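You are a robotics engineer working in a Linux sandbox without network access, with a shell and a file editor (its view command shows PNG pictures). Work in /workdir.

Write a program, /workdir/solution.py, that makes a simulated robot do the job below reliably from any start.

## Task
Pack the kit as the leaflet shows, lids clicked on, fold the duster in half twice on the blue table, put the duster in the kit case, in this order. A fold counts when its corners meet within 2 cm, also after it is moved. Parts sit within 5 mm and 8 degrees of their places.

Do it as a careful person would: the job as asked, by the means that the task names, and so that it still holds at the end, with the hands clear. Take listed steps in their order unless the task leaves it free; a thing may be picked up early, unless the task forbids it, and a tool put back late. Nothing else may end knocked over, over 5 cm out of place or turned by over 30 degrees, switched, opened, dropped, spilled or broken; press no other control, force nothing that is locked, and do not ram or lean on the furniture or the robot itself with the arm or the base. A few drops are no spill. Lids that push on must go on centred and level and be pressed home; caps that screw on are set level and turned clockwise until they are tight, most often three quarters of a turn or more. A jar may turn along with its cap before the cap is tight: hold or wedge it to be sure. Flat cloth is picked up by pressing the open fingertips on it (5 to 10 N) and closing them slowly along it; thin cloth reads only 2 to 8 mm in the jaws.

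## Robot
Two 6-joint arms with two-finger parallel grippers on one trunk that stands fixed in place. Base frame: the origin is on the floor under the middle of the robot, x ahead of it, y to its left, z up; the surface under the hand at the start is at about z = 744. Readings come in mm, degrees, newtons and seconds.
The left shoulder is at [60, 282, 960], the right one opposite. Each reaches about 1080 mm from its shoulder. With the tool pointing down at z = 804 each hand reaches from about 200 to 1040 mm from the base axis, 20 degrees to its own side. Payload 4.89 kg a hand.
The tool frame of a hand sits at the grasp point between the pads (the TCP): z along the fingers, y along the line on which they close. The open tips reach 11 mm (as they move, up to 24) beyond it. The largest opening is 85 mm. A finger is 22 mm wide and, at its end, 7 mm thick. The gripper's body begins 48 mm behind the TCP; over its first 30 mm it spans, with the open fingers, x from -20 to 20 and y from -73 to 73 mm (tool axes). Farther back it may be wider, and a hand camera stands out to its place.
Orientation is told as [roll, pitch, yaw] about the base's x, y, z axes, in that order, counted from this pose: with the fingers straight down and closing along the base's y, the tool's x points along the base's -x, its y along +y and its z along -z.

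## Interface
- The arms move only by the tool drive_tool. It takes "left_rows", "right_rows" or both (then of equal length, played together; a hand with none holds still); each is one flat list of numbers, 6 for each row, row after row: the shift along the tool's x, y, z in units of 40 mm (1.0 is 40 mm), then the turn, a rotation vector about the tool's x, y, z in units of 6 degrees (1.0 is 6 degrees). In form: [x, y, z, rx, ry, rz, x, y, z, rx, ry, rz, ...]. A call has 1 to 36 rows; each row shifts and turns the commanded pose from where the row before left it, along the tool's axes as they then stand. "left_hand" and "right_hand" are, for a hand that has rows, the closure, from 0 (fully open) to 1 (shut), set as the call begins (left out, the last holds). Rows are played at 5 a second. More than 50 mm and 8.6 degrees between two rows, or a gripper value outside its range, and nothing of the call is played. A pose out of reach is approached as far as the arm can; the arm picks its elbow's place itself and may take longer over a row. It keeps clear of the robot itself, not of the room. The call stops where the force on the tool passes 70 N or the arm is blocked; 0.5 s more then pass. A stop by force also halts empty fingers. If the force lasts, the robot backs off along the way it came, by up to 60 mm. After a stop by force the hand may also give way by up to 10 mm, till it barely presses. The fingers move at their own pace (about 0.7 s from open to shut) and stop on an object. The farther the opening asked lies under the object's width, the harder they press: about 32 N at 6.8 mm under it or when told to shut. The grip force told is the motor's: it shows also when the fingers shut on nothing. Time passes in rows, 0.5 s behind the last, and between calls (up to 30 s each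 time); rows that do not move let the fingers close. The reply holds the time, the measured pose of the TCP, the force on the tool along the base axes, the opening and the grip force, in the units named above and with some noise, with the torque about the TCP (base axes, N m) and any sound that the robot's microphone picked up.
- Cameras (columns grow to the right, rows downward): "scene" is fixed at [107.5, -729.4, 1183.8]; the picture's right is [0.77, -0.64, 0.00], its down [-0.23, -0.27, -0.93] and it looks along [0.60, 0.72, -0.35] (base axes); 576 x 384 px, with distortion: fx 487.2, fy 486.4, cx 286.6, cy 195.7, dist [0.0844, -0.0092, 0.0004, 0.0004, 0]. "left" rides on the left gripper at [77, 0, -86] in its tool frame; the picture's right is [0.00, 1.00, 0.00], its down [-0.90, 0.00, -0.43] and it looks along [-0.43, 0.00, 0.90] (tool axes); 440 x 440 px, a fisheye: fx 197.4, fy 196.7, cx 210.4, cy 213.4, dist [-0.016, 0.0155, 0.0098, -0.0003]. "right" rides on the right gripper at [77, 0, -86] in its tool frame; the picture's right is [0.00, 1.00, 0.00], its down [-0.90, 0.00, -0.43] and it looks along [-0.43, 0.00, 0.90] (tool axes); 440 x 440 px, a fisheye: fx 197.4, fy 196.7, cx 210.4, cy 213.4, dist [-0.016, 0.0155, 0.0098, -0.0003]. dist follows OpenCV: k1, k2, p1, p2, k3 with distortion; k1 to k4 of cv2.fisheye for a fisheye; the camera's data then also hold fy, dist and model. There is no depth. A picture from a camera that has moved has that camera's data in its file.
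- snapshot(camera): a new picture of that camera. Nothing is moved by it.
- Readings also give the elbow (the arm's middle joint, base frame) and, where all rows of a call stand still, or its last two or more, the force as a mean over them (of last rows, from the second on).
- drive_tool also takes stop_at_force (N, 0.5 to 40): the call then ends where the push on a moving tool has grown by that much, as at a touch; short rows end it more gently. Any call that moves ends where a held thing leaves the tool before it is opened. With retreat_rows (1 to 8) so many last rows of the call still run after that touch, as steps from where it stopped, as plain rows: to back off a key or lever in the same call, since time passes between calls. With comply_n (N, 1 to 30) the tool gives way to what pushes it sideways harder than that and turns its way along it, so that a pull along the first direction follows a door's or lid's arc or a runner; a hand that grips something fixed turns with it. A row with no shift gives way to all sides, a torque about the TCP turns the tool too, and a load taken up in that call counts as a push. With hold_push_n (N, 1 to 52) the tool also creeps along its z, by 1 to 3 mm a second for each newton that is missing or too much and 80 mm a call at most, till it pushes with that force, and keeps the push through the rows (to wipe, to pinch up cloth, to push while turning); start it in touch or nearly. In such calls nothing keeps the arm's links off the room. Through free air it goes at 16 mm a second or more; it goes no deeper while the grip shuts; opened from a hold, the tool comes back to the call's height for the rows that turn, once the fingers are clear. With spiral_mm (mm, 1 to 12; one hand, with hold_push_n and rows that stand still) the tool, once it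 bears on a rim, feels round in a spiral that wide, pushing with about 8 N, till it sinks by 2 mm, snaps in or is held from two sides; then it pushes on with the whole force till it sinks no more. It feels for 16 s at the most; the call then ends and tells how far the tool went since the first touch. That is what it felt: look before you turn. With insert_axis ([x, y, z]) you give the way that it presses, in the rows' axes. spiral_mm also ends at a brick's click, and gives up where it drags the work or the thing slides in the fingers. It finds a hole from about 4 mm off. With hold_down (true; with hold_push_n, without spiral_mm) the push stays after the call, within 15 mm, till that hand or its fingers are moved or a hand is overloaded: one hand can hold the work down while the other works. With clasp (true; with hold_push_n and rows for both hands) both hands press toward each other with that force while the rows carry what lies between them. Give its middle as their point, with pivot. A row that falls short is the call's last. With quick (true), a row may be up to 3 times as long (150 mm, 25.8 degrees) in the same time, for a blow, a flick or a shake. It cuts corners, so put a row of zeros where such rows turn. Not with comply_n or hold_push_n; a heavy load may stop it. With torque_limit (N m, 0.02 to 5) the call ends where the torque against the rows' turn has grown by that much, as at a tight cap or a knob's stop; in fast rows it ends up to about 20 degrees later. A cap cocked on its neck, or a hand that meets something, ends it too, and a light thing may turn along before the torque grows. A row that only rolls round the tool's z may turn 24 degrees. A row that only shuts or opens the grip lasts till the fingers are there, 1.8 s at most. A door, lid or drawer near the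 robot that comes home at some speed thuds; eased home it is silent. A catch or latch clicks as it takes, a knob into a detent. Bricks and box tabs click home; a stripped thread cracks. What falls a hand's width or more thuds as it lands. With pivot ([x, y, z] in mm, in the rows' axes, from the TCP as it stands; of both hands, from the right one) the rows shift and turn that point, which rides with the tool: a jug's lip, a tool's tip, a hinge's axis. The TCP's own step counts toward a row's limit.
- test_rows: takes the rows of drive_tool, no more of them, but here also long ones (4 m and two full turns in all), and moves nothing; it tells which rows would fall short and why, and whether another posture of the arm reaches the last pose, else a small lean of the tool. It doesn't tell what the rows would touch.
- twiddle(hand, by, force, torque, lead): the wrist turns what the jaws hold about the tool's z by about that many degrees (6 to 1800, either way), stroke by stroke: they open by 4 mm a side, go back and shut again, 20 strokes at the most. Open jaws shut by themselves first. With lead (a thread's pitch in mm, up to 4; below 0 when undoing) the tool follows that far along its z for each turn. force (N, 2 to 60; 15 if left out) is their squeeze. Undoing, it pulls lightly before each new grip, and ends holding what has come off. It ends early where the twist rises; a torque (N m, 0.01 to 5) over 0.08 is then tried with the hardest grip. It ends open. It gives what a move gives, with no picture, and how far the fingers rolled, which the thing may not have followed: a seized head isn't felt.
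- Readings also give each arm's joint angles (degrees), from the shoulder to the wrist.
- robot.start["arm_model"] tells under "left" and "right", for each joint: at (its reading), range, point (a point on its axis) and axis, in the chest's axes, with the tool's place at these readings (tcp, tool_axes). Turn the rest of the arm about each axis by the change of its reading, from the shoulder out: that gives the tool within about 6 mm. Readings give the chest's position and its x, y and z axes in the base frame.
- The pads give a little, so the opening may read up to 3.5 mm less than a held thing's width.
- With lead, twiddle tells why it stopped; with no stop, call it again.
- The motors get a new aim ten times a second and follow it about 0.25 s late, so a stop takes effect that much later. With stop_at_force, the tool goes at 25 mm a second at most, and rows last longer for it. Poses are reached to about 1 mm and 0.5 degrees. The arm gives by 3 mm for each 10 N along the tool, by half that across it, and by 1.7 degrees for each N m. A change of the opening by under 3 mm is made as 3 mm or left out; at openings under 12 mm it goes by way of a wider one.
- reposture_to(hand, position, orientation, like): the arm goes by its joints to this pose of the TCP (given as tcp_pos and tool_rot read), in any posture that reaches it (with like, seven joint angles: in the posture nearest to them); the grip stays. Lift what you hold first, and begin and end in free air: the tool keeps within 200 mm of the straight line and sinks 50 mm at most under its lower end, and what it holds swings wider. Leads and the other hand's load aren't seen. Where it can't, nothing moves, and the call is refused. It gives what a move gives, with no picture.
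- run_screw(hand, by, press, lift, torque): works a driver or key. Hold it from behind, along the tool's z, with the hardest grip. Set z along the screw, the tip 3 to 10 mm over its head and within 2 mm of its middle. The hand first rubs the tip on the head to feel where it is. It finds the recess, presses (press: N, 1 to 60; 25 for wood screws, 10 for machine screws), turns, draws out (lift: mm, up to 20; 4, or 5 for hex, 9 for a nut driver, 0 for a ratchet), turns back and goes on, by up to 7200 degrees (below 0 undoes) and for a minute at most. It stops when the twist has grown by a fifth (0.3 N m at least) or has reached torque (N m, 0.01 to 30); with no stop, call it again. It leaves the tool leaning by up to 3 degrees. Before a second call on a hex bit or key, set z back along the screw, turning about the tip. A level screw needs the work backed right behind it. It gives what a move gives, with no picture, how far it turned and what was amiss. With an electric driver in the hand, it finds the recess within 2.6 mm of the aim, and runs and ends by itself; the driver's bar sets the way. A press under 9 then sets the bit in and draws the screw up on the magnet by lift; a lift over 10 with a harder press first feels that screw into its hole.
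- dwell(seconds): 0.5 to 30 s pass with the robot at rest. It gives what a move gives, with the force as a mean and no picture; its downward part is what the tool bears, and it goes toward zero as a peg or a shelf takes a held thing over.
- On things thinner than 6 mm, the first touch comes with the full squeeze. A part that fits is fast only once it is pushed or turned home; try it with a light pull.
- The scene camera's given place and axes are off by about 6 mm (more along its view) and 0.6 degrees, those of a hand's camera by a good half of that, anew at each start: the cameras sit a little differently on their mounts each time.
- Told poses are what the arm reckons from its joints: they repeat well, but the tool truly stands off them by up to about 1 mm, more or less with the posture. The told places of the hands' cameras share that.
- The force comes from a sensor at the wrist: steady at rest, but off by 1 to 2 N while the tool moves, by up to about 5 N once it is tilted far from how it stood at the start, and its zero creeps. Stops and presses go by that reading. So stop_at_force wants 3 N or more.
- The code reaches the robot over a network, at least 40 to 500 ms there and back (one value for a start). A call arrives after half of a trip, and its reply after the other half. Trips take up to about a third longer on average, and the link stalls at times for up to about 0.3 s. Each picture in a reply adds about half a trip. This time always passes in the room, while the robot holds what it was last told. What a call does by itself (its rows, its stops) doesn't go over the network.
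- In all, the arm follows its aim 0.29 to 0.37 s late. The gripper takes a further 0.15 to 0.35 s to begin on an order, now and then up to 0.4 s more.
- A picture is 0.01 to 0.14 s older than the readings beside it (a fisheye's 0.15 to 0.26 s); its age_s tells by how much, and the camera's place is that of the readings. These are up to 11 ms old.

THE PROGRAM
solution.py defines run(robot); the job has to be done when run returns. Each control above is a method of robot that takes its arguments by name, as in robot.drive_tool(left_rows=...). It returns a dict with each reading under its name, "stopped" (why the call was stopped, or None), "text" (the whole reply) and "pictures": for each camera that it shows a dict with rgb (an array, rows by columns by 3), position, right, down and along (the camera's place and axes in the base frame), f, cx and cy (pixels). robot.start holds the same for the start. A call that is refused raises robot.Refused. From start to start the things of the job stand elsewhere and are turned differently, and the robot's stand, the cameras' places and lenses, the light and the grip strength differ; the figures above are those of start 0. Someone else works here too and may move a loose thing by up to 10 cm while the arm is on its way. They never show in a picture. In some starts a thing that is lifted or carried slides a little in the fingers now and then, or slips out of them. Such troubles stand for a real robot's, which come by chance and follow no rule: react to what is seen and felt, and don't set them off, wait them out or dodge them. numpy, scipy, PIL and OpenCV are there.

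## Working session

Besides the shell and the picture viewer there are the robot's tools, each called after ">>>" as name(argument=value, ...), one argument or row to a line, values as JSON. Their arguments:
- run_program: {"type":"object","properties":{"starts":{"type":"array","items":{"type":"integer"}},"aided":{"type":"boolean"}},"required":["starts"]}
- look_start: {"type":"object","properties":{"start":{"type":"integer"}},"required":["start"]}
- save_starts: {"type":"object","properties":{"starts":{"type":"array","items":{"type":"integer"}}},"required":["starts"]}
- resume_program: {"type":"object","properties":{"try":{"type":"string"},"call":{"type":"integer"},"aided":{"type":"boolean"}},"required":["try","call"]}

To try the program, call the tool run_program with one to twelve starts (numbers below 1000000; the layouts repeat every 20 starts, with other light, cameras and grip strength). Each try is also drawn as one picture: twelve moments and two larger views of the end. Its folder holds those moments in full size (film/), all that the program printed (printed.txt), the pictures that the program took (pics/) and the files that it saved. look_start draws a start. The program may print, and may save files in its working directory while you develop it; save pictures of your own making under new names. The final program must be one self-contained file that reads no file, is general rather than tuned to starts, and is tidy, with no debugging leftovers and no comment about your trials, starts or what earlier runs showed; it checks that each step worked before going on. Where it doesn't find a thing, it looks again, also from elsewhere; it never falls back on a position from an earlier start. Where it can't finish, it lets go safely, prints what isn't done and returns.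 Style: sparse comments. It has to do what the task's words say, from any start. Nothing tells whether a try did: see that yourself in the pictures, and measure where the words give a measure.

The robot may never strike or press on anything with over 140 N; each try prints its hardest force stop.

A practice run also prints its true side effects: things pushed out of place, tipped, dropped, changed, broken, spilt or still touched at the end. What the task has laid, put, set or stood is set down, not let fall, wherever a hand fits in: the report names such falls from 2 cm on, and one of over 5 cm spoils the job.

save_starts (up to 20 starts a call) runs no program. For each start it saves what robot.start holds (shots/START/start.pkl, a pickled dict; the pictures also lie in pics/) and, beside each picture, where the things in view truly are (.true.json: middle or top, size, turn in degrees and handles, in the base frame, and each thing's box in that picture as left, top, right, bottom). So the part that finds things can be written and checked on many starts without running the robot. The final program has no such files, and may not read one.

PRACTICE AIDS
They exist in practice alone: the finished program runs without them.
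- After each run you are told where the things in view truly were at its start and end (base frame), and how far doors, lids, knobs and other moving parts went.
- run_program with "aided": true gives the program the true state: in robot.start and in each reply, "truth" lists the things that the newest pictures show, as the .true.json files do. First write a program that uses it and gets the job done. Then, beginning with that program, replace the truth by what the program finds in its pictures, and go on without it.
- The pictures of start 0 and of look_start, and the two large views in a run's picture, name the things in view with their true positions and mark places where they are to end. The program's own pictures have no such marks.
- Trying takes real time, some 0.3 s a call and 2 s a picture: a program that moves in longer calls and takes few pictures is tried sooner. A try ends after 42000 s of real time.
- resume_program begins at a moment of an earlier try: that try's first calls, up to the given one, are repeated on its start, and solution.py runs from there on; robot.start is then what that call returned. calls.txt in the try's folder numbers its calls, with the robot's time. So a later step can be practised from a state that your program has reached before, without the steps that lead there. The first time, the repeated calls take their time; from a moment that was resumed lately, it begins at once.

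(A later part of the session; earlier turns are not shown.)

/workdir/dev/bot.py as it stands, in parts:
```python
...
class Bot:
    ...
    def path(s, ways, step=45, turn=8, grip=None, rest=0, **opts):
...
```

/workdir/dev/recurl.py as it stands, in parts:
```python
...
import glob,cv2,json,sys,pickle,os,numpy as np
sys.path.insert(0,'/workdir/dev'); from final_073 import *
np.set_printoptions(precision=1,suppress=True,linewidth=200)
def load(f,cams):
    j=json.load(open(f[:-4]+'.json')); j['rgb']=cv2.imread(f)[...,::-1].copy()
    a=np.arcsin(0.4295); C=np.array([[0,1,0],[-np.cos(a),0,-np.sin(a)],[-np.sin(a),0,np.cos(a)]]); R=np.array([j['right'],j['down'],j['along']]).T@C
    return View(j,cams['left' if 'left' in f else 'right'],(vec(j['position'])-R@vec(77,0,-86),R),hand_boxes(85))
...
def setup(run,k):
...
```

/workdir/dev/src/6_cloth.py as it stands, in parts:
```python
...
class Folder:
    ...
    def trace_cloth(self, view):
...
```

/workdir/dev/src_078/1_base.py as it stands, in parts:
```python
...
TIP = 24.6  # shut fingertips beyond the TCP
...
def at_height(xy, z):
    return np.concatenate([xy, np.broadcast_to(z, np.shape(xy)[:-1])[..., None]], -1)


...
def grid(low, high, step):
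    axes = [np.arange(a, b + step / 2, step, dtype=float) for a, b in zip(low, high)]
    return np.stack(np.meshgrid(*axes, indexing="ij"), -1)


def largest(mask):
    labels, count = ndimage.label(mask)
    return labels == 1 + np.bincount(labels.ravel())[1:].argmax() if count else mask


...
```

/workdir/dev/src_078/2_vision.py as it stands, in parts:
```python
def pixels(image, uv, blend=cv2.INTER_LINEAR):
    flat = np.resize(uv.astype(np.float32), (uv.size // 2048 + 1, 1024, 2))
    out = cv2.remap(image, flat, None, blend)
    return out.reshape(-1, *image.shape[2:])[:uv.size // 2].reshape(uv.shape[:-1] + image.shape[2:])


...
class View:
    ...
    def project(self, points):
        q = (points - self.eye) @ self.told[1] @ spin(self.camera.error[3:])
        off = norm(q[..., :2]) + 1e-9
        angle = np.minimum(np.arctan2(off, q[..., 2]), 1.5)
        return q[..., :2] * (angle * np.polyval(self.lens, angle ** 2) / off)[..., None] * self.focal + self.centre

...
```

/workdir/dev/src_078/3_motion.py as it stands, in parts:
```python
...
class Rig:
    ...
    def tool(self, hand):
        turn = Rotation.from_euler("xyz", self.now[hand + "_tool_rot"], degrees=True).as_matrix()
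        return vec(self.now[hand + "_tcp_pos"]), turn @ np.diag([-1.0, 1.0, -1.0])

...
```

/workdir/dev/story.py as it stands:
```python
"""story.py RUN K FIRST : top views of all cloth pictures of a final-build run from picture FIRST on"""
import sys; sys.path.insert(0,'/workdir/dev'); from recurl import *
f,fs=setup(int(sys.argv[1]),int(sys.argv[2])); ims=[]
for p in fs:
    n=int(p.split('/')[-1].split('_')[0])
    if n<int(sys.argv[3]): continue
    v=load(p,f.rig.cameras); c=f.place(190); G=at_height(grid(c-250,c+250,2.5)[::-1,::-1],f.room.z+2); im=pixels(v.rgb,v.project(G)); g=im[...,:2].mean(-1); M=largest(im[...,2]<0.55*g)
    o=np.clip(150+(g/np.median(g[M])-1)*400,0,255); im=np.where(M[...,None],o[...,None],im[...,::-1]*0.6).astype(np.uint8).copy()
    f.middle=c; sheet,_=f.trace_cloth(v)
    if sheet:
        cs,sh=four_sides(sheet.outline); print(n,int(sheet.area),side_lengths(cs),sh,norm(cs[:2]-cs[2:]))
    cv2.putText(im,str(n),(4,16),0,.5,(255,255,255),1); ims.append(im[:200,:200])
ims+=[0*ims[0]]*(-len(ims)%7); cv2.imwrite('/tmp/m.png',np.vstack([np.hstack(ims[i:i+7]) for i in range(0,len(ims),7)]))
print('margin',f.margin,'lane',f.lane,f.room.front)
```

View /workdir/runs/092_start309/film.png

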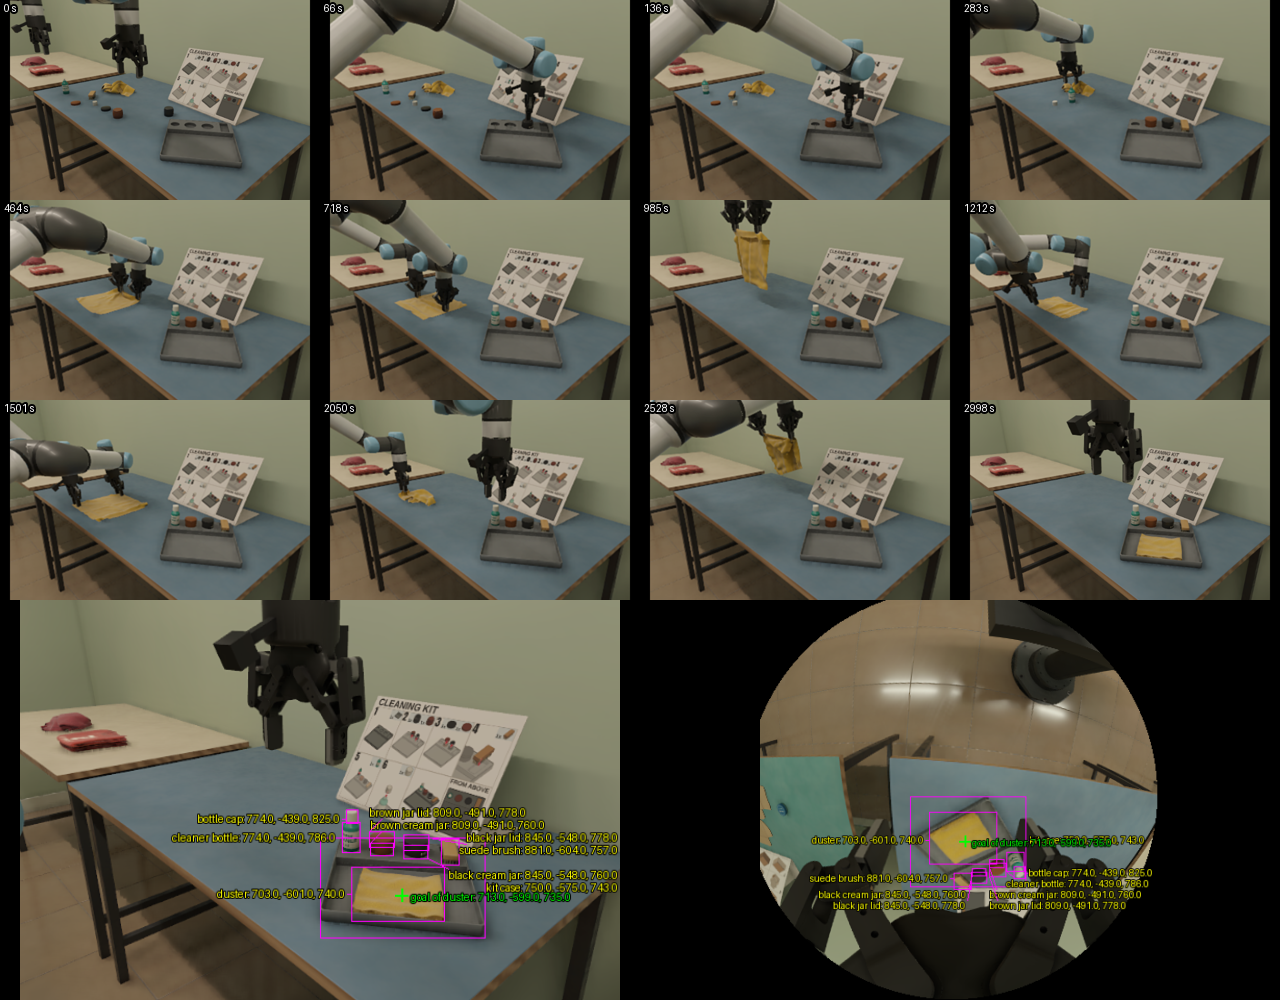

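```bash
cd /workdir && cat > /tmp/o/r2.py <<'E'
import sys; sys.path.insert(0,'/workdir/dev'); from recurl import *
rows=[]
for a in sys.argv[1:]:
    run,k=map(int,a.split(':')); f,fs=setup(run,k); z=f.room.z
    i=max(n for n,p in enumerate(fs) if 'left' in p); ims=[]
    for p,h,dz in ((fs[i-1],180,0),(fs[i+2],170,0),(fs[-5],115,0),(fs[-2],115,6),(fs[-1],115,6)):
        v=load(p,f.rig.cameras); c=v.tool[0][:2]+55*v.tool[1][:2,0]
        for half in (260,h):
            G=at_height(grid(c-half,c+half,half/150)[::-1,::-1],z+4+dz); im=pixels(v.rgb,v.project(G)); g=im[...,:2].mean(-1); M=largest(im[...,2]<0.55*g); c=G[M][:,:2].mean(0)
        o=np.clip(150+(g/np.median(g[M])-1)*600,0,255)
        im=np.where(M[...,None],o[...,None],(120,60,40)).astype(np.uint8).copy(); cv2.putText(im,'%d/%s'%(k,p.split('/')[-1][:4]),(4,16),0,.5,(255,255,255),1); ims.append(im[:300,:300])
    rows.append(np.hstack(ims))
cv2.imwrite('/tmp/m.png',np.vstack(rows))
E
python3 /tmp/o/r2.py 92:309 92:318 92:308 92:305; python3 dev/recurl.py 92 309 318 308 321 316 310 311 317 305 306 307 312
```

```text
309 FL NL NR FR short [5.4 4.4 3.1 1.8] raised [-1.1 -0.3  6.   5.7] top-gap [7.5 3.7 3.7 1.5] turn 1 feasible [1, 91, -88]
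318 FL NL NR FR short [2.8 3.4 5.6 4.7] raised [ 9.2  1.9 15.7 -1.1] top-gap [2.6 3.3 3.4 5.6] turn 91 feasible [1, 91]
308 FL NL NR FR short [6.3 4.  1.3 3.4] raised [-2.2  0.8  2.8  1.1] top-gap [6.8 5.5 2.1 4.3] turn 1 feasible [0, 90, -89]
321 FL NL NR FR short [7.  6.5 2.7 4.1] raised [ 0.  -1.9  4.5  1.1] top-gap [7.6 7.7 2.6 4.9] turn 0 feasible [0, 90, -89]
316 FL NL NR FR short [5.7 4.2 3.3 3.8] raised [-1.3  2.   4.1  2.4] top-gap [8.1 4.9 2.8 4.4] turn -1 feasible [-1, 88, -91]
310 FL NL NR FR short [4.2 2.9 3.  3. ] raised [12.7  0.6 -3.1  1.2] top-gap [3.2 2.7 4.3 3.7] turn 1 feasible [1, 91]
311 FL NL NR FR short [3.7 3.7 2.8 3.8] raised [-2.   1.3  2.3  0.8] top-gap [4.1 4.5 3.2 4.4] turn -0 feasible [0, 89]
317 FL NL NR FR short [1.9 2.9 1.4 4.4] raised [-2.6 -3.4 15.  -0.7] top-gap [2.1 4.3 0.9 4.1] turn 90 feasible [0, 90]
305 FL NL NR FR short [2.4 4.2 6.  3.7] raised [-0.5  0.   7.4 -2.5] top-gap [2.9 4.5 5.3 4.3] turn -0 feasible [0, 89, -90]
306 FL NL NR FR short [2.4 4.1 3.1 5. ] raised [-2.5 -1.5  2.  -1.4] top-gap [4.  4.9 3.4 5.4] turn 2 feasible [1, 91, -88]
307 FL NL NR FR short [2.4 3.2 3.8 3.1] raised [-1.5  1.3 -0.5  4. ] top-gap [4.3 4.  5.  3.4] turn -2 feasible [-2, 87, -92]
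312 FL NL NR FR short [2.2 3.6 2.3 5. ] raised [ 7.7 -0.2 -0.4  0.2] top-gap [1.6 4.5 3.7 5.9] turn 1 feasible [0, 90]
```

View /tmp/m.png

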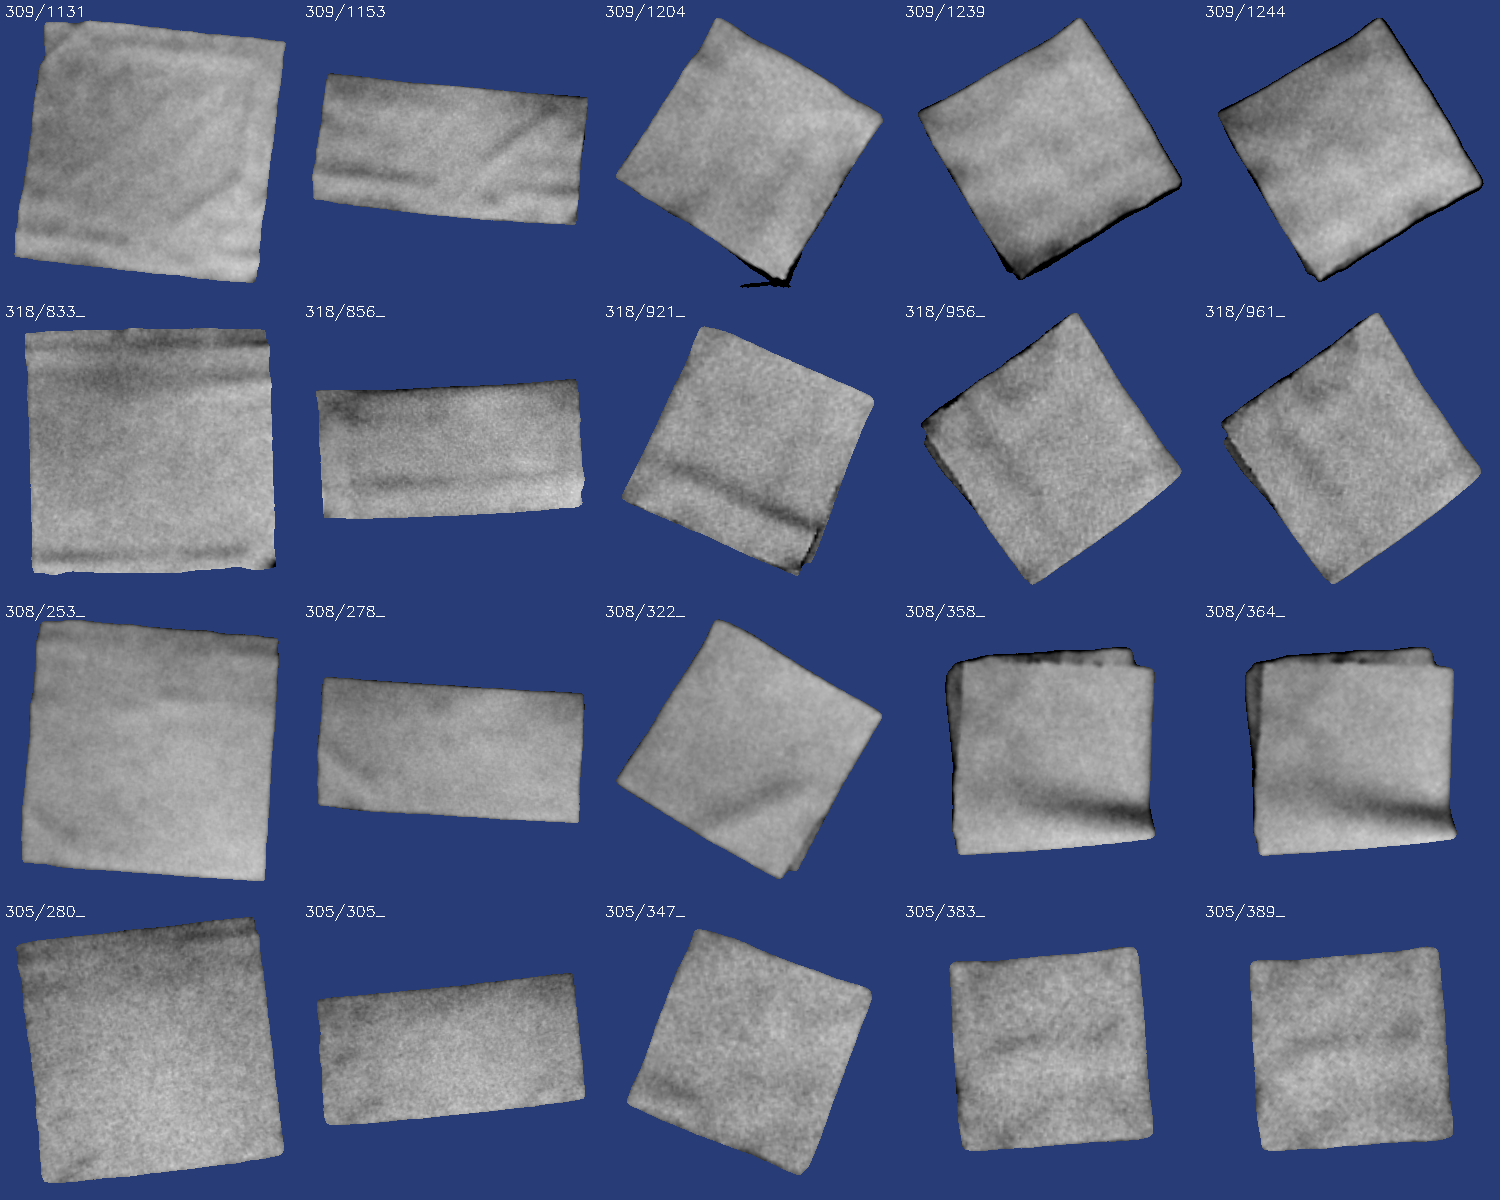

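```bash
cd /workdir && tail -45 runs/092_start309/calls.txt | cut -c1-220; ls runs/092_start309/pics | tail -12; cat runs/092_start309/pics/$(ls runs/092_start309/pics | grep json | tail -1) | head -c 700
```

```text
1131 2888.7 s drive_tool
1132 2890.2 s drive_tool
1133 2892.6 s drive_tool
1134 2892.8 s snapshot
1135 2894.2 s drive_tool
1136 2896.7 s drive_tool
1137 2899.3 s drive_tool
1138 2900.4 s drive_tool
1139 2902.8 s drive_tool
1140 2903.9 s drive_tool
1141 2905.4 s drive_tool
1142 2907.0 s drive_tool
1143 2907.3 s snapshot
1144 2909.8 s drive_tool
1145 2914.6 s drive_tool
1146 2917.1 s drive_tool
1147 2920.2 s drive_tool
1148 2921.4 s drive_tool
1149 2923.3 s drive_tool
1150 2924.6 s drive_tool
1151 2925.8 s drive_tool
1152 2927.9 s drive_tool
1153 2929.2 s drive_tool
1154 2930.3 s drive_tool
1155 2935.2 s drive_tool
1156 2939.7 s drive_tool
1157 2943.5 s drive_tool
1158 2950.8 s drive_tool
1159 2958.4 s drive_tool
1160 2959.7 s drive_tool
1161 2960.9 s drive_tool
1162 2962.8 s drive_tool
1163 2965.5 s drive_tool
1164 2966.9 s drive_tool
1165 2970.8 s drive_tool
1166 2971.0 s snapshot
1167 2974.8 s drive_tool
1168 2975.0 s snapshot
1169 2978.5 s drive_tool
1170 2984.8 s drive_tool
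1171 2987.9 s drive_tool
1172 2990.2 s drive_tool
1173 2990.4 s snapshot
1174 2994.3 s drive_tool
1175 2998.2 s drive_tool
871_right.json
871_right.png
891_right.json
891_right.png
918_right.json
918_right.png
946_right.json
946_right.png
966_right.json
966_right.png
993_right.json
993_right.png
{"position": [773.8, -26.7, 1081.2], "right": [-0.9873, 0.1591, 0.0027], "down": [0.1449, 0.8919, 0.4285], "along": [0.0658, 0.4235, -0.9035], "f": 197.4, "cx": 210.4, "cy": 213.4, "fy": 196.7, "dist": [-0.016, 0.0155, 0.0098, -0.0003], "model": "fisheye", "age_s": 0.187}
```

```bash
cd /workdir && python3 dev/recurl.py 74 261 262 263 264 265 266 267 268 269 274 279 280; python3 dev/recurl.py 75 289; python3 dev/recurl.py 78 299 304
```

```text
261 FL NL NR FR short [3.8 3.3 3.7 2.7] raised [0.2 0.2 7.2 0.5] top-gap [4.2 3.5 3.1 2.9] turn -0 feasible [0, 89, -90]
262 FL NL NR FR short [2.  3.8 1.3 1.6] raised [-0.4  0.2  2.7 -0.5] top-gap [3.7 5.2 1.5 2.3] turn 0 feasible [0, 90, -89]
263 FL NL NR FR short [3.5 3.1 8.7 2.9] raised [13.6  2.3  8.  -1.5] top-gap [2.1 2.9 8.4 4.7] turn -90 feasible [0, 90, -89]
264 FL NL NR FR short [2.  3.4 3.4 1.5] raised [ 3.  -1.   5.4  6.5] top-gap [2.4 4.5 2.4 1.8] turn 2 feasible [1, 91]
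265 FL NL NR FR short [2.9 4.4 7.9 3.9] raised [ 5.1 10.9 -1.4 -0.8] top-gap [2.7 2.5 9.1 5.2] turn -89 feasible [1, 91, -88]
266 FL NL NR FR short [1.8 3.6 5.5 4.1] raised [-0.4  1.4  0.4 -0.8] top-gap [2.8 3.7 6.5 4.4] turn 1 feasible [1, 91, -88]
267 FL NL NR FR short [3.7 1.4 3.5 2. ] raised [ 0.4  9.7 -1.2  3.6] top-gap [3.8 1.3 4.3 1.7] turn -92 feasible [-1, 88, -91]
268 FL NL NR FR short [3.  5.7 4.  2.5] raised [0.4 2.1 1.5 0.4] top-gap [3.5 6.4 3.9 2.8] turn 0 feasible [0, 90, -89]
269 FL NL NR FR short [4.5 2.4 3.4 9.4] raised [-0.6  6.3  0.5  2.9] top-gap [ 6.3  2.2  3.9 11.1] turn -5 feasible [-4, 85, -94]
274 FL NL NR FR short [2.5 3.4 1.8 3.1] raised [ 3.8 19.8  0.9 14.3] top-gap [2.7 0.8 2.8 1.2] turn -87 feasible [2, 92, -87]
279 FL NL NR FR short [4.2 6.4 3.4 2.7] raised [ 2.4 12.7  3.4  4.4] top-gap [4.  5.3 3.1 2.8] turn -89 feasible [0, 90, -89]
280 FL NL NR FR short [1.9 4.  4.7 3.5] raised [1.1 1.3 0.6 0. ] top-gap [2.3 4.1 5.2 3.7] turn -0 feasible [0, 89, -90]
289 FL NL NR FR short [2.2 5.5 2.7 2.1] raised [-2.8  1.7  6.7  6.5] top-gap [4.3 6.6 3.2 1.9] turn -1 feasible [-1, -91]
299 FL NL NR FR short [2.8 3.4 2.8 1.5] raised [0.5 9.2 3.2 2.1] top-gap [3.7 1.3 3.1 2.6] turn -89 feasible [0, 90, -89]
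304 FL NL NR FR short [3.1 1.4 2.8 6.2] raised [-3.5  7.9  0.1  0.2] top-gap [4.7 1.1 3.9 7.1] turn 2 feasible [2, 92]
```

```bash
cd /workdir && ls runs/092_start318/pics | grep png | sort -n | tr '\n' ' ' | cut -c1-1800; python3 dev/story.py 92 318 190
```

```text
000_left.png 000_right.png 000_scene.png 002_left.png 003_right.png 006_left.png 007_right.png 009_left.png 010_right.png 014_right.png 017_right.png 019_right.png 024_left.png 026_left.png 039_right.png 041_right.png 046_right.png 059_left.png 062_left.png 073_right.png 076_right.png 081_right.png 092_right.png 094_right.png 099_right.png 113_left.png 115_left.png 127_right.png 129_right.png 133_right.png 147_left.png 149_left.png 160_right.png 162_right.png 166_right.png 177_left.png 180_left.png 190_right.png 192_right.png 197_right.png 207_right.png 209_right.png 215_left.png 216_right.png 218_left.png 219_right.png 222_left.png 223_right.png 226_right.png 228_right.png 233_right.png 246_left.png 247_right.png 249_left.png 250_right.png 252_left.png 253_right.png 257_right.png 259_right.png 263_right.png 275_left.png 296_right.png 326_right.png 355_right.png 373_right.png 403_right.png 430_right.png 459_right.png 486_right.png 514_right.png 541_right.png 569_right.png 597_right.png 625_right.png 654_right.png 683_right.png 710_right.png 737_right.png 763_right.png 791_right.png 817_right.png 819_left.png 820_right.png 833_right.png 835_left.png 836_right.png 856_right.png 881_right.png 919_right.png 921_right.png 930_right.png 953_right.png 956_right.png 961_right.png 
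207 7385 [ 92.1 151.2  27.1 139. ] [1.  0.2 0.3 0.6] [132.2 171.7]
218 20597 [119.2 166.4 148.6 185.4] [0.2 0.8 0.4 0.4] [233.8 205.7]
219 7779 [ 58.5 121.9  61.  147.8] [1.  0.4 0.3 1. ] [119.5 169.7]
222 4225 [308.6 228.3  44.4  82.8] [0.  1.  0.8 0.3] [ 86.2 228.5]
223 19162 [ 94.8 240.5 137.9 221.2] [0.1 0.4 0.2 0.5] [247.4 266.7]
247 9005 [104.5  84.8 139.8  92.1] [0.4 0.3 1.  0.9] [173.3 119.8]
249 20591 [127.8 170.8 132.2 181.6] [0.2 0.8 0.4 0.3] [236.8 199.3]
250 19014 [168.9 130.2 165.5 150.2] [0.3 0.2 0.8 0.6] [246.5 185.1]
253 7238 [ 29.1 164.3  79.2 145.3] [0.9 0.7 0.6 0.8] [172.6 151.1]
275 21752 [131.2 172.2 168.3 203.5] [0.2 0.7 0.3 0.5] [238.8 239.2]
296 41448 [197.  294.1 153.  289.6] [0.1 0.8 0.3 0.3] [319.9 358.1]
326 42394 [184.4 261.8 150.9 282.8] [0.9 0.4 0.4 0.9] [299.9 336.9]
355 48130 [281.2 192.1 250.6 181.4] [0.8 0.8 0.7 0.7] [335.7 312.9]
373 48878 [279.3 187.3 257.7 189.3] [0.9 0.8 0.7 0.7] [329.2 326.3]
403 75738 [290.3 263.3 292.5 261.2] [0.7 0.9 1.  1. ] [393.1 390.9]
430 78810 [269.7 291.1 269.3 293. ] [1.  0.8 0.9 0.7] [397.2 397.6]
459 77780 [296.1 265.4 291.1 265.9] [1.  1.  0.9 1. ] [397.3 394.5]
486 80144 [282.4 296.3 265.2 290.1] [1. 1. 1. 1.] [395.5 406.5]
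514 81364 [291.3 274.9 294.5 279.1] [1.  1.  0.8 1. ] [402.3 403.9]
541 81015 [282.3 293.2 268.4 296.9] [1.  1.  1.  0.9] [409.5 397.4]
569 81760 [291.8 280.3 294.9 276.5] [0.9 1.  1.  1. ] [404.9 403.9]
597 79809 [263.9 293.3 271.9 296.6] [1.  0.8 1.  1. ] [399.8 397.2]
625 73617 [268.8 279.6 258.8 275. ] [1.  1.  0.8 1. ] [386.9 378.4]
654 67740 [236.6 281.5 243.1 279.4] [1.  0.9 0.9 1. ] [372.9 365. ]
683 69495 [263.1 256.  268.9 259.1] [0.9 1.  1.  0.7] [366.7 373.7]
710 70612 [253.4 269.1 253.6 282. ] [0.8 1.  1.  0.9] [378.1 370.5]
737 82098 [291.8 279.1 294.8 279.8] [0.9 1.  1.  1. ] [408.8 401.3]
763 82864 [281.2 292.8 279.9 297. ] [1.  0.9 1.  1. ] [407.2 406.8]
791 82308 [291.7 281.4 296.1 276.9] [1.  1.  0.9 1. ] [409.5 401. ]
817 86117 [291.4 293.4 294.5 295.2] [1. 1. 1. 1.] [417.  413.6]
819 87351 [291.6 296.  298.  296.8] [1. 1. 1. 1.] [419.5 416.5]
820 86678 [292.6 293.1 295.5 295.7] [1.  1.  0.9 1. ] [418.9 413.3]
833 86214 [291.8 293.8 294.8 294.6] [1. 1. 1. 1.] [417.8 413. ]
835 87045 [290.9 295.6 297.3 296.4] [1. 1. 1. 1.] [418.7 415.8]
836 86600 [292.4 293.2 295.5 295.5] [1.  1.  0.9 1. ] [419.4 412.6]
856 43868 [146.7 298.2 147.6 298.8] [1. 1. 1. 1.] [332.9 332.6]
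881 43323 [148.6 292.5 144.7 299.6] [1.  0.9 1.  0.9] [330.1 330.6]
919 7215 [ 51.2 146.5  47.7 150.4] [1. 1. 1. 1.] [161.  151.8]
921 22569 [151.2 144.4 151.3 155.3] [1. 1. 1. 1.] [214.1 211.6]
930 22684 [152.9 146.6 148.1 155.3] [1. 1. 1. 1.] [215.5 210.7]
margin 0.0 lane 177.5635986328125 [519.5  22. ]
```

View /tmp/m.png

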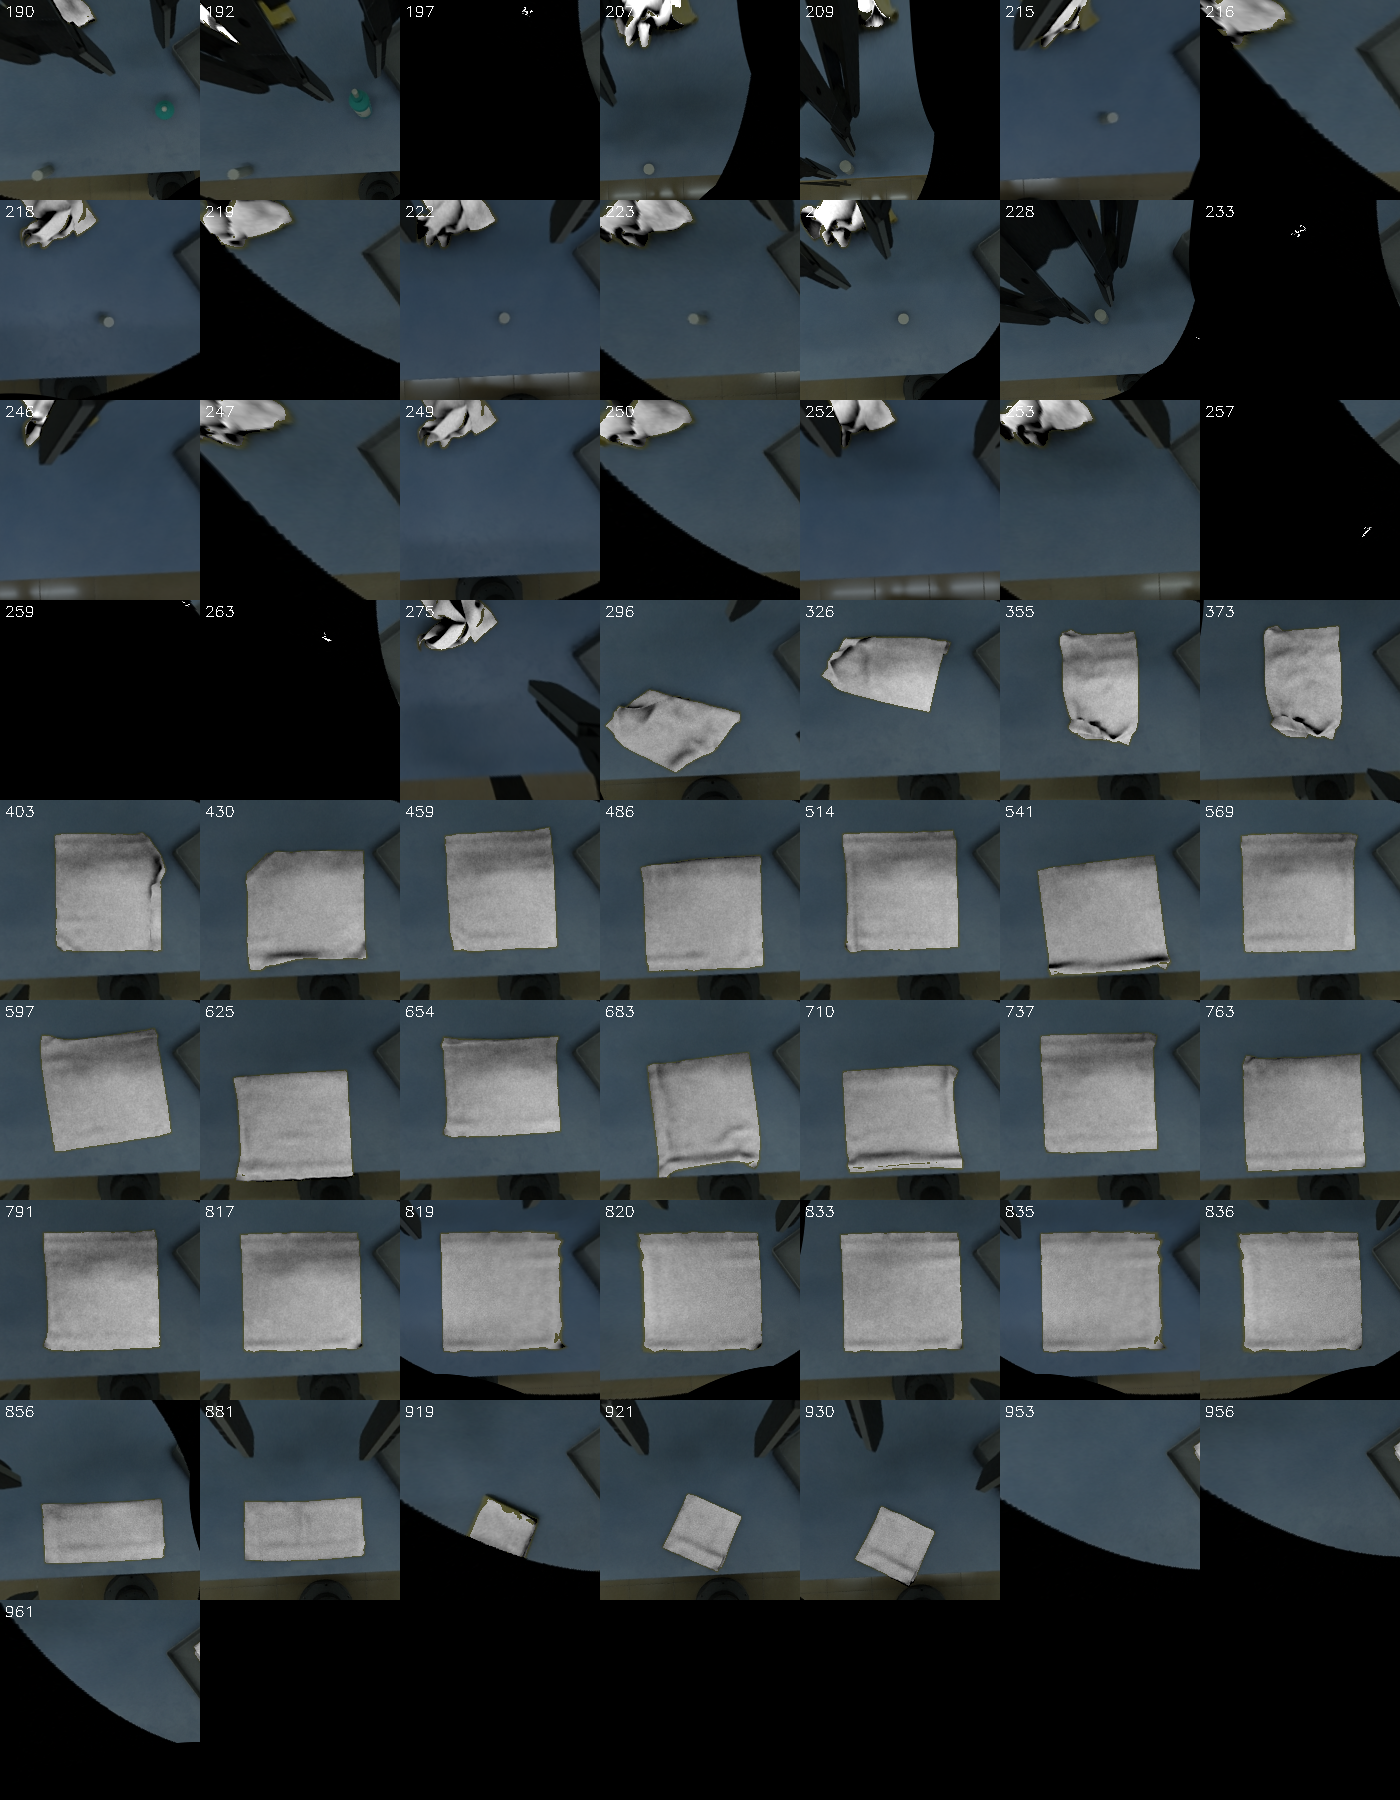

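```bash
cd /workdir && cmp solution.py dev/final_092.py && python3 dev/story.py 92 309 300 | cut -c1-90
```

```text
305 86653 [293.2 296.3 295.5 294.1] [1. 1. 1. 1.] [418.9 414.8]
307 87818 [294.4 296.5 298.5 296.7] [1. 1. 1. 1.] [421.4 417.4]
308 87452 [294.1 297.  296.5 296.9] [1. 1. 1. 1.] [419.5 418.1]
316 87289 [294.1 297.4 294.9 296. ] [1. 1. 1. 1.] [420.1 416. ]
318 87973 [295.1 296.7 297.5 297.7] [1. 1. 1. 1.] [422.7 416.6]
319 88273 [296.2 298.5 295.8 298.5] [1. 1. 1. 1.] [421.8 418.9]
340 44271 [148.1 298.7 147.8 300.5] [1. 1. 1. 1.] [333.8 334.5]
382 22916 [154.1 145.6 152.3 154.6] [1. 1. 1. 1.] [214.2 214.6]
403 40065 [129.6 324.1 192.3 356.7] [0.2 0.2 0.2 0.5] [380.2 369.2]
431 62215 [268.2 290.6 296.5 208.6] [0.1 0.9 0.9 0.4] [355. 392.]
459 83790 [300.9 294.3 286.1 275.9] [1.  1.  0.8 1. ] [419.1 398.6]
488 86156 [295.1 293.8 293.8 292.6] [1. 1. 1. 1.] [414.6 416.4]
490 87453 [296.4 296.6 296.5 295.2] [1. 1. 1. 1.] [416.4 421.2]
491 86817 [297.  295.7 293.6 291.3] [1.  1.  0.9 1. ] [416.3 416.4]
512 44443 [148.1 298.7 147.5 304.1] [1. 1. 1. 1.] [335.4 335.9]
538 42350 [138.1 281.4 150.2 301.4] [1.  0.7 1.  0.8] [329.9 319.8]
556 34686 [159.5 220.3 144.2 274.2] [0.7 0.4 0.7 1. ] [288.8 288.9]
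583 77918 [292.  262.9 298.1 266.4] [1. 1. 1. 1.] [393.5 399.2]
610 76153 [256.1 295.  262.2 294.4] [1. 1. 1. 1.] [396.8 388. ]
637 84780 [296.8 282.4 295.2 295.3] [0.9 1.  1.  1. ] [415.7 411.4]
664 86682 [296.1 293.4 296.  294.6] [1. 1. 1. 1.] [418.8 415.5]
666 87867 [298.2 293.1 298.1 297.4] [0.9 1.  1.  0.9] [423.2 416. ]
667 87142 [296.7 295.9 296.8 293.9] [1. 1. 1. 1.] [419.9 416.9]
675 86454 [295.5 294.9 294.8 293.1] [1. 1. 1. 1.] [418.  415.2]
677 87587 [297.6 292.6 297.7 297. ] [0.9 1.  1.  0.9] [423.  414.9]
678 87143 [296.8 296.  296.6 293.9] [1. 1. 1. 1.] [419.9 416.8]
698 44252 [148.3 298.  147.9 301.2] [1. 1. 1. 1.] [335.6 332.7]
740 23206 [154.5 146.8 152.2 156.8] [1. 1. 1. 1.] [215.6 215.9]
759 21827 [180.4 184.5 139.2 146.1] [0.4 0.5 0.7 0.7] [229.6 226.4]
785 21485 [143.1 176.5 135.5 173. ] [0.5 0.7 0.2 0.6] [236.4 209.6]
803 13972 [156.7 141.8 151.2 109.2] [0.6 0.3 0.8 0.9] [176.1 217.7]
823 17488 [164.  169.1 147.3 118. ] [0.3 0.4 0.5 0.5] [199.5 220.3]
851 17365 [128.1 139.1 166.3 138.7] [0.3 0.5 0.5 0.4] [218.4 182.9]
871 24622 [137.4 269.8  95.8 261.4] [0.4 0.5 0.3 0.4] [269.4 308. ]
891 31256 [172.2 251.2 145.4 233.2] [0.8 0.6 0.3 0.1] [319.1 255.2]
918 43568 [214.9 265.5 263.  204.3] [0.4 0.7 0.3 0.1] [337.9 327.7]
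946 46665 [279.6 218.5 248.8 223.4] [0.4 0.1 0.3 0.6] [355.9 331.8]
966 31351 [105.5 316.1 157.  324.4] [0.2 0.7 0.5 0.2] [310.5 376.7]
993 37535 [102.2 378.1 139.9 332.6] [0.3 0.6 0.2 0.2] [380.8 367.8]
1020 47622 [266.1 263.3 208.3 292.3] [0.7 0.1 0.1 1. ] [323.4 399. ]
1038 34048 [120.2 311.2 153.7 329. ] [0.2 0.5 0.2 0.4] [318.  375.2]
1067 68511 [277.5 293.2 281.3 270.4] [0.5 0.8 1.  0.4] [372.8 419.1]
1094 82772 [277.  285.7 294.5 295.9] [0.8 0.9 1.  1. ] [416.9 398.1]
1121 85987 [295.7 287.6 295.3 296.5] [1.  0.9 1.  1. ] [409.8 420.9]
1123 86861 [296.  286.8 299.2 298.3] [1.  0.9 1.  1. ] [412.7 421.7]
1124 87277 [296.7 289.9 297.6 298.1] [1.  0.9 0.8 1. ] [411.2 424.6]
1131 85987 [295.8 289.2 294.5 295.3] [1.  0.9 1.  1. ] [410.  420.7]
1133 86730 [295.8 287.5 298.7 297.6] [1.  0.9 1.  1. ] [412.7 421.3]
1134 87255 [296.9 289.8 297.4 297.8] [1.  0.9 0.8 1. ] [411.1 424.5]
1153 44527 [148.4 299.5 147.2 304.3] [1. 1. 1. 1.] [333.6 338.6]
1195 22759 [152.6 147.2 150.6 153.5] [1. 1. 1. 1.] [211.9 215. ]
1204 22767 [152.2 149.1 148.5 153.5] [1. 1. 1. 1.] [212.6 214. ]
1213 22642 [150.2 149.4 149.5 152.9] [1. 1. 1. 1.] [210.7 214.9]
margin 50.0 lane 163.68409453991958 [ 521.2 -145.1]
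```

View /tmp/m.png

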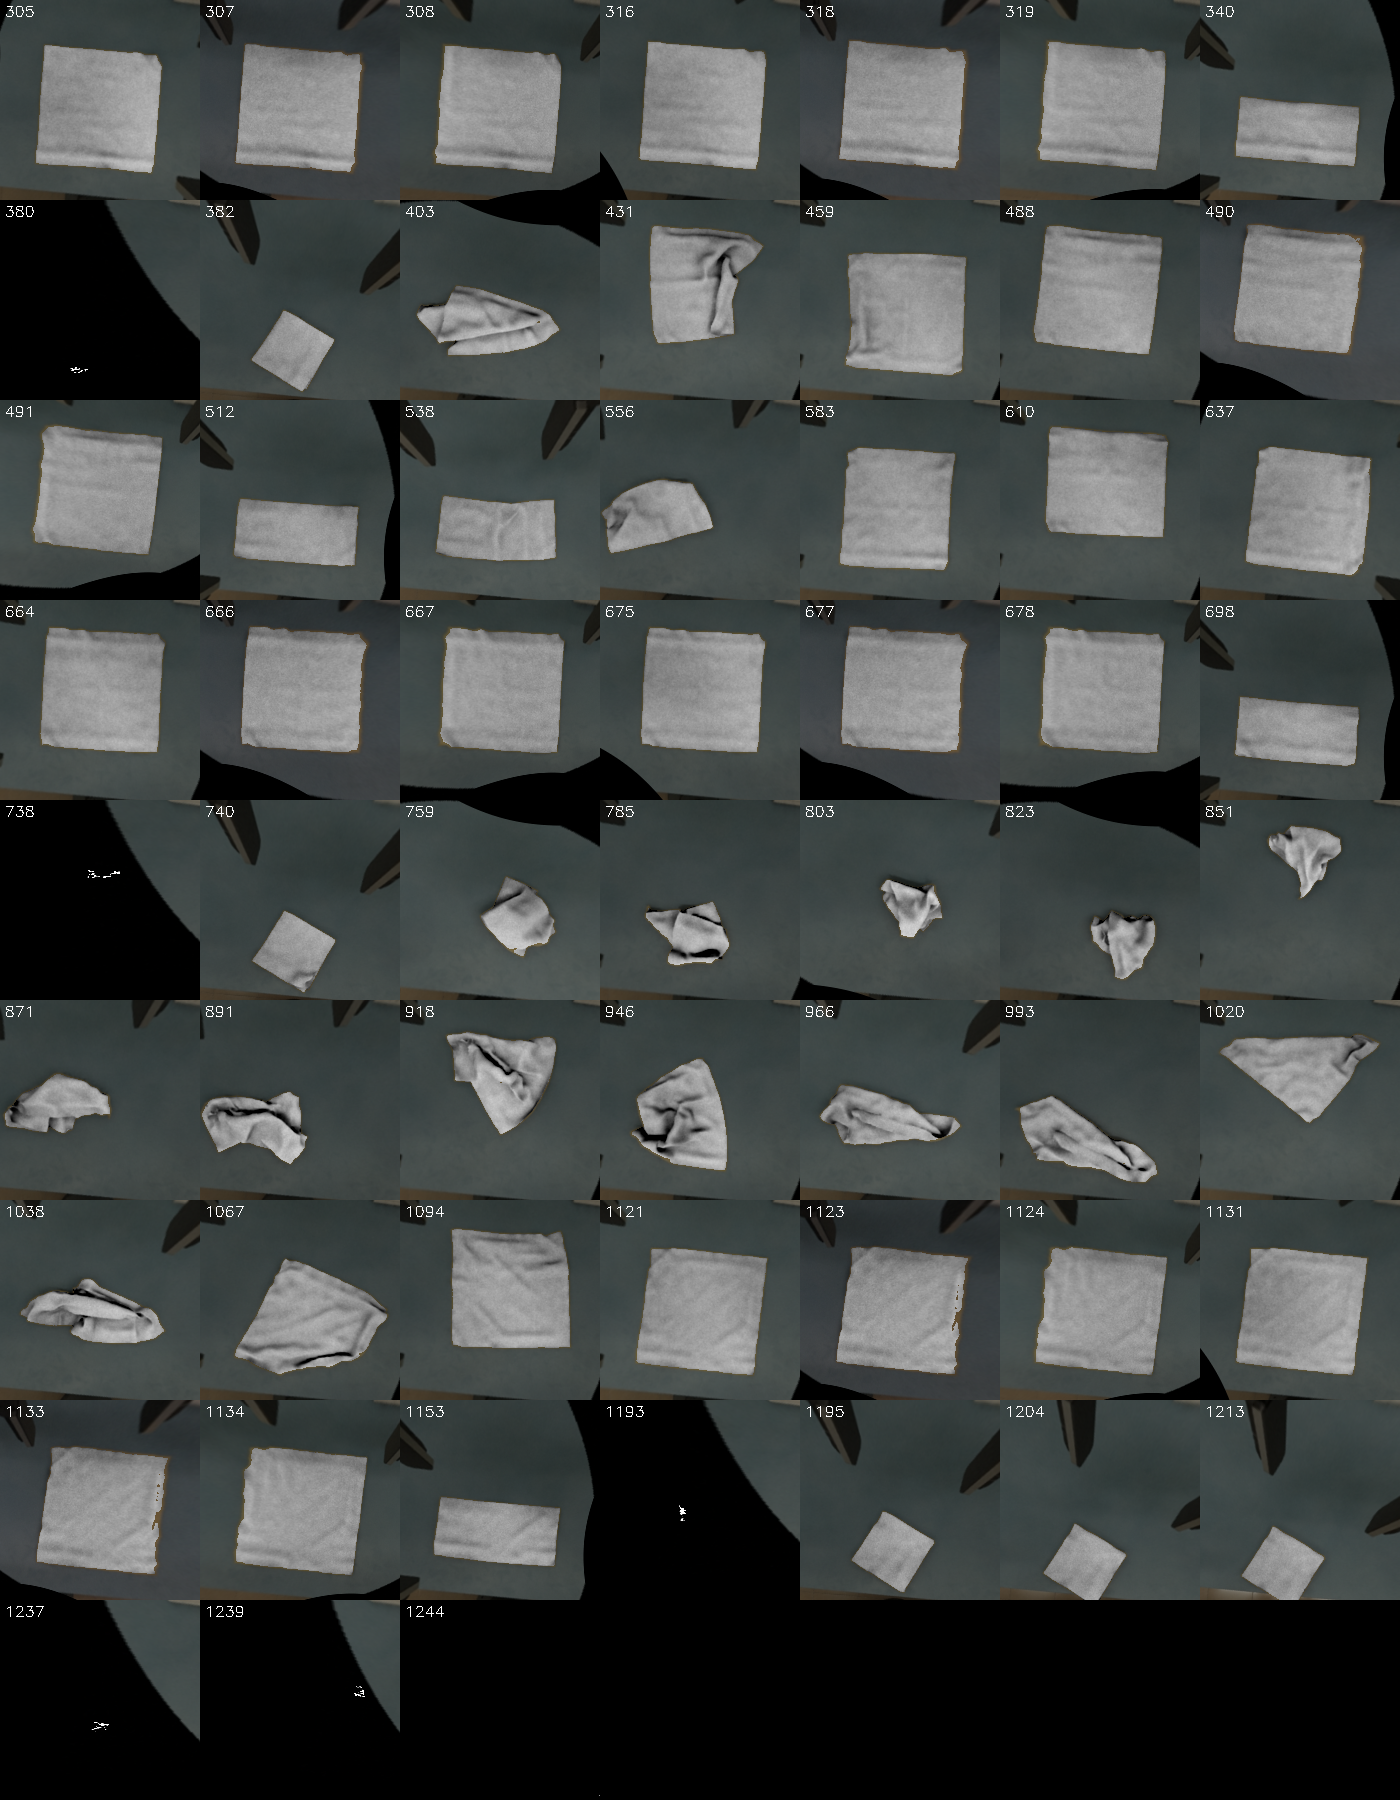

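```bash
cd /workdir && cat > dev/allout.py <<'E'
"""allout.py PART : all cloth outlines of the final-build runs -> dev/allout_PART.pkl"""
import sys; sys.path.insert(0,'/workdir/dev'); from recurl import *
ds=[d for r in (69,73,74,75,78,92) for d in sorted(glob.glob('/workdir/runs/%03d_start*'%r))][int(sys.argv[1])::2]
res={}
for d in ds:
    run,k=map(int,d.split('/')[-1].split('_start'))
    if not os.path.exists(d+'/printed.txt') or 'Done:' not in open(d+'/printed.txt').read(): continue
    try: f,fs=setup(run,k)
    except Exception as e: print(k,e); continue
    out=[]
    for p in fs[25:]:
        v=load(p,f.rig.cameras); tcp,ax=v.tool; h=tcp[2]-TIP-f.room.z; n=int(p.split('/')[-1].split('_')[0])
        if abs(h-150)<6 and ax[2,2]>-0.97: kind='c'
        elif abs(h-240)<4 or abs(h-180)<4: kind='T' if h>200 else 'F'; f.middle=tcp[:2]+55*ax[:2,0]
        else: continue
        try: s,_=f.trace_cloth(v)
        except Exception: continue
        if s: f.middle=s.middle; out.append((n,kind,s.outline,s.middle,s.area))
    res[run,k]=(f.room.inward,out)
pickle.dump(res,open('/workdir/dev/allout_%s.pkl'%sys.argv[1],'wb'))
E
export OMP_NUM_THREADS=1 OPENBLAS_NUM_THREADS=1; time (python3 dev/allout.py 0 & python3 dev/allout.py 1; wait)
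```

```text
real	1m55.926s
user	3m1.097s
sys	0m20.042s
```

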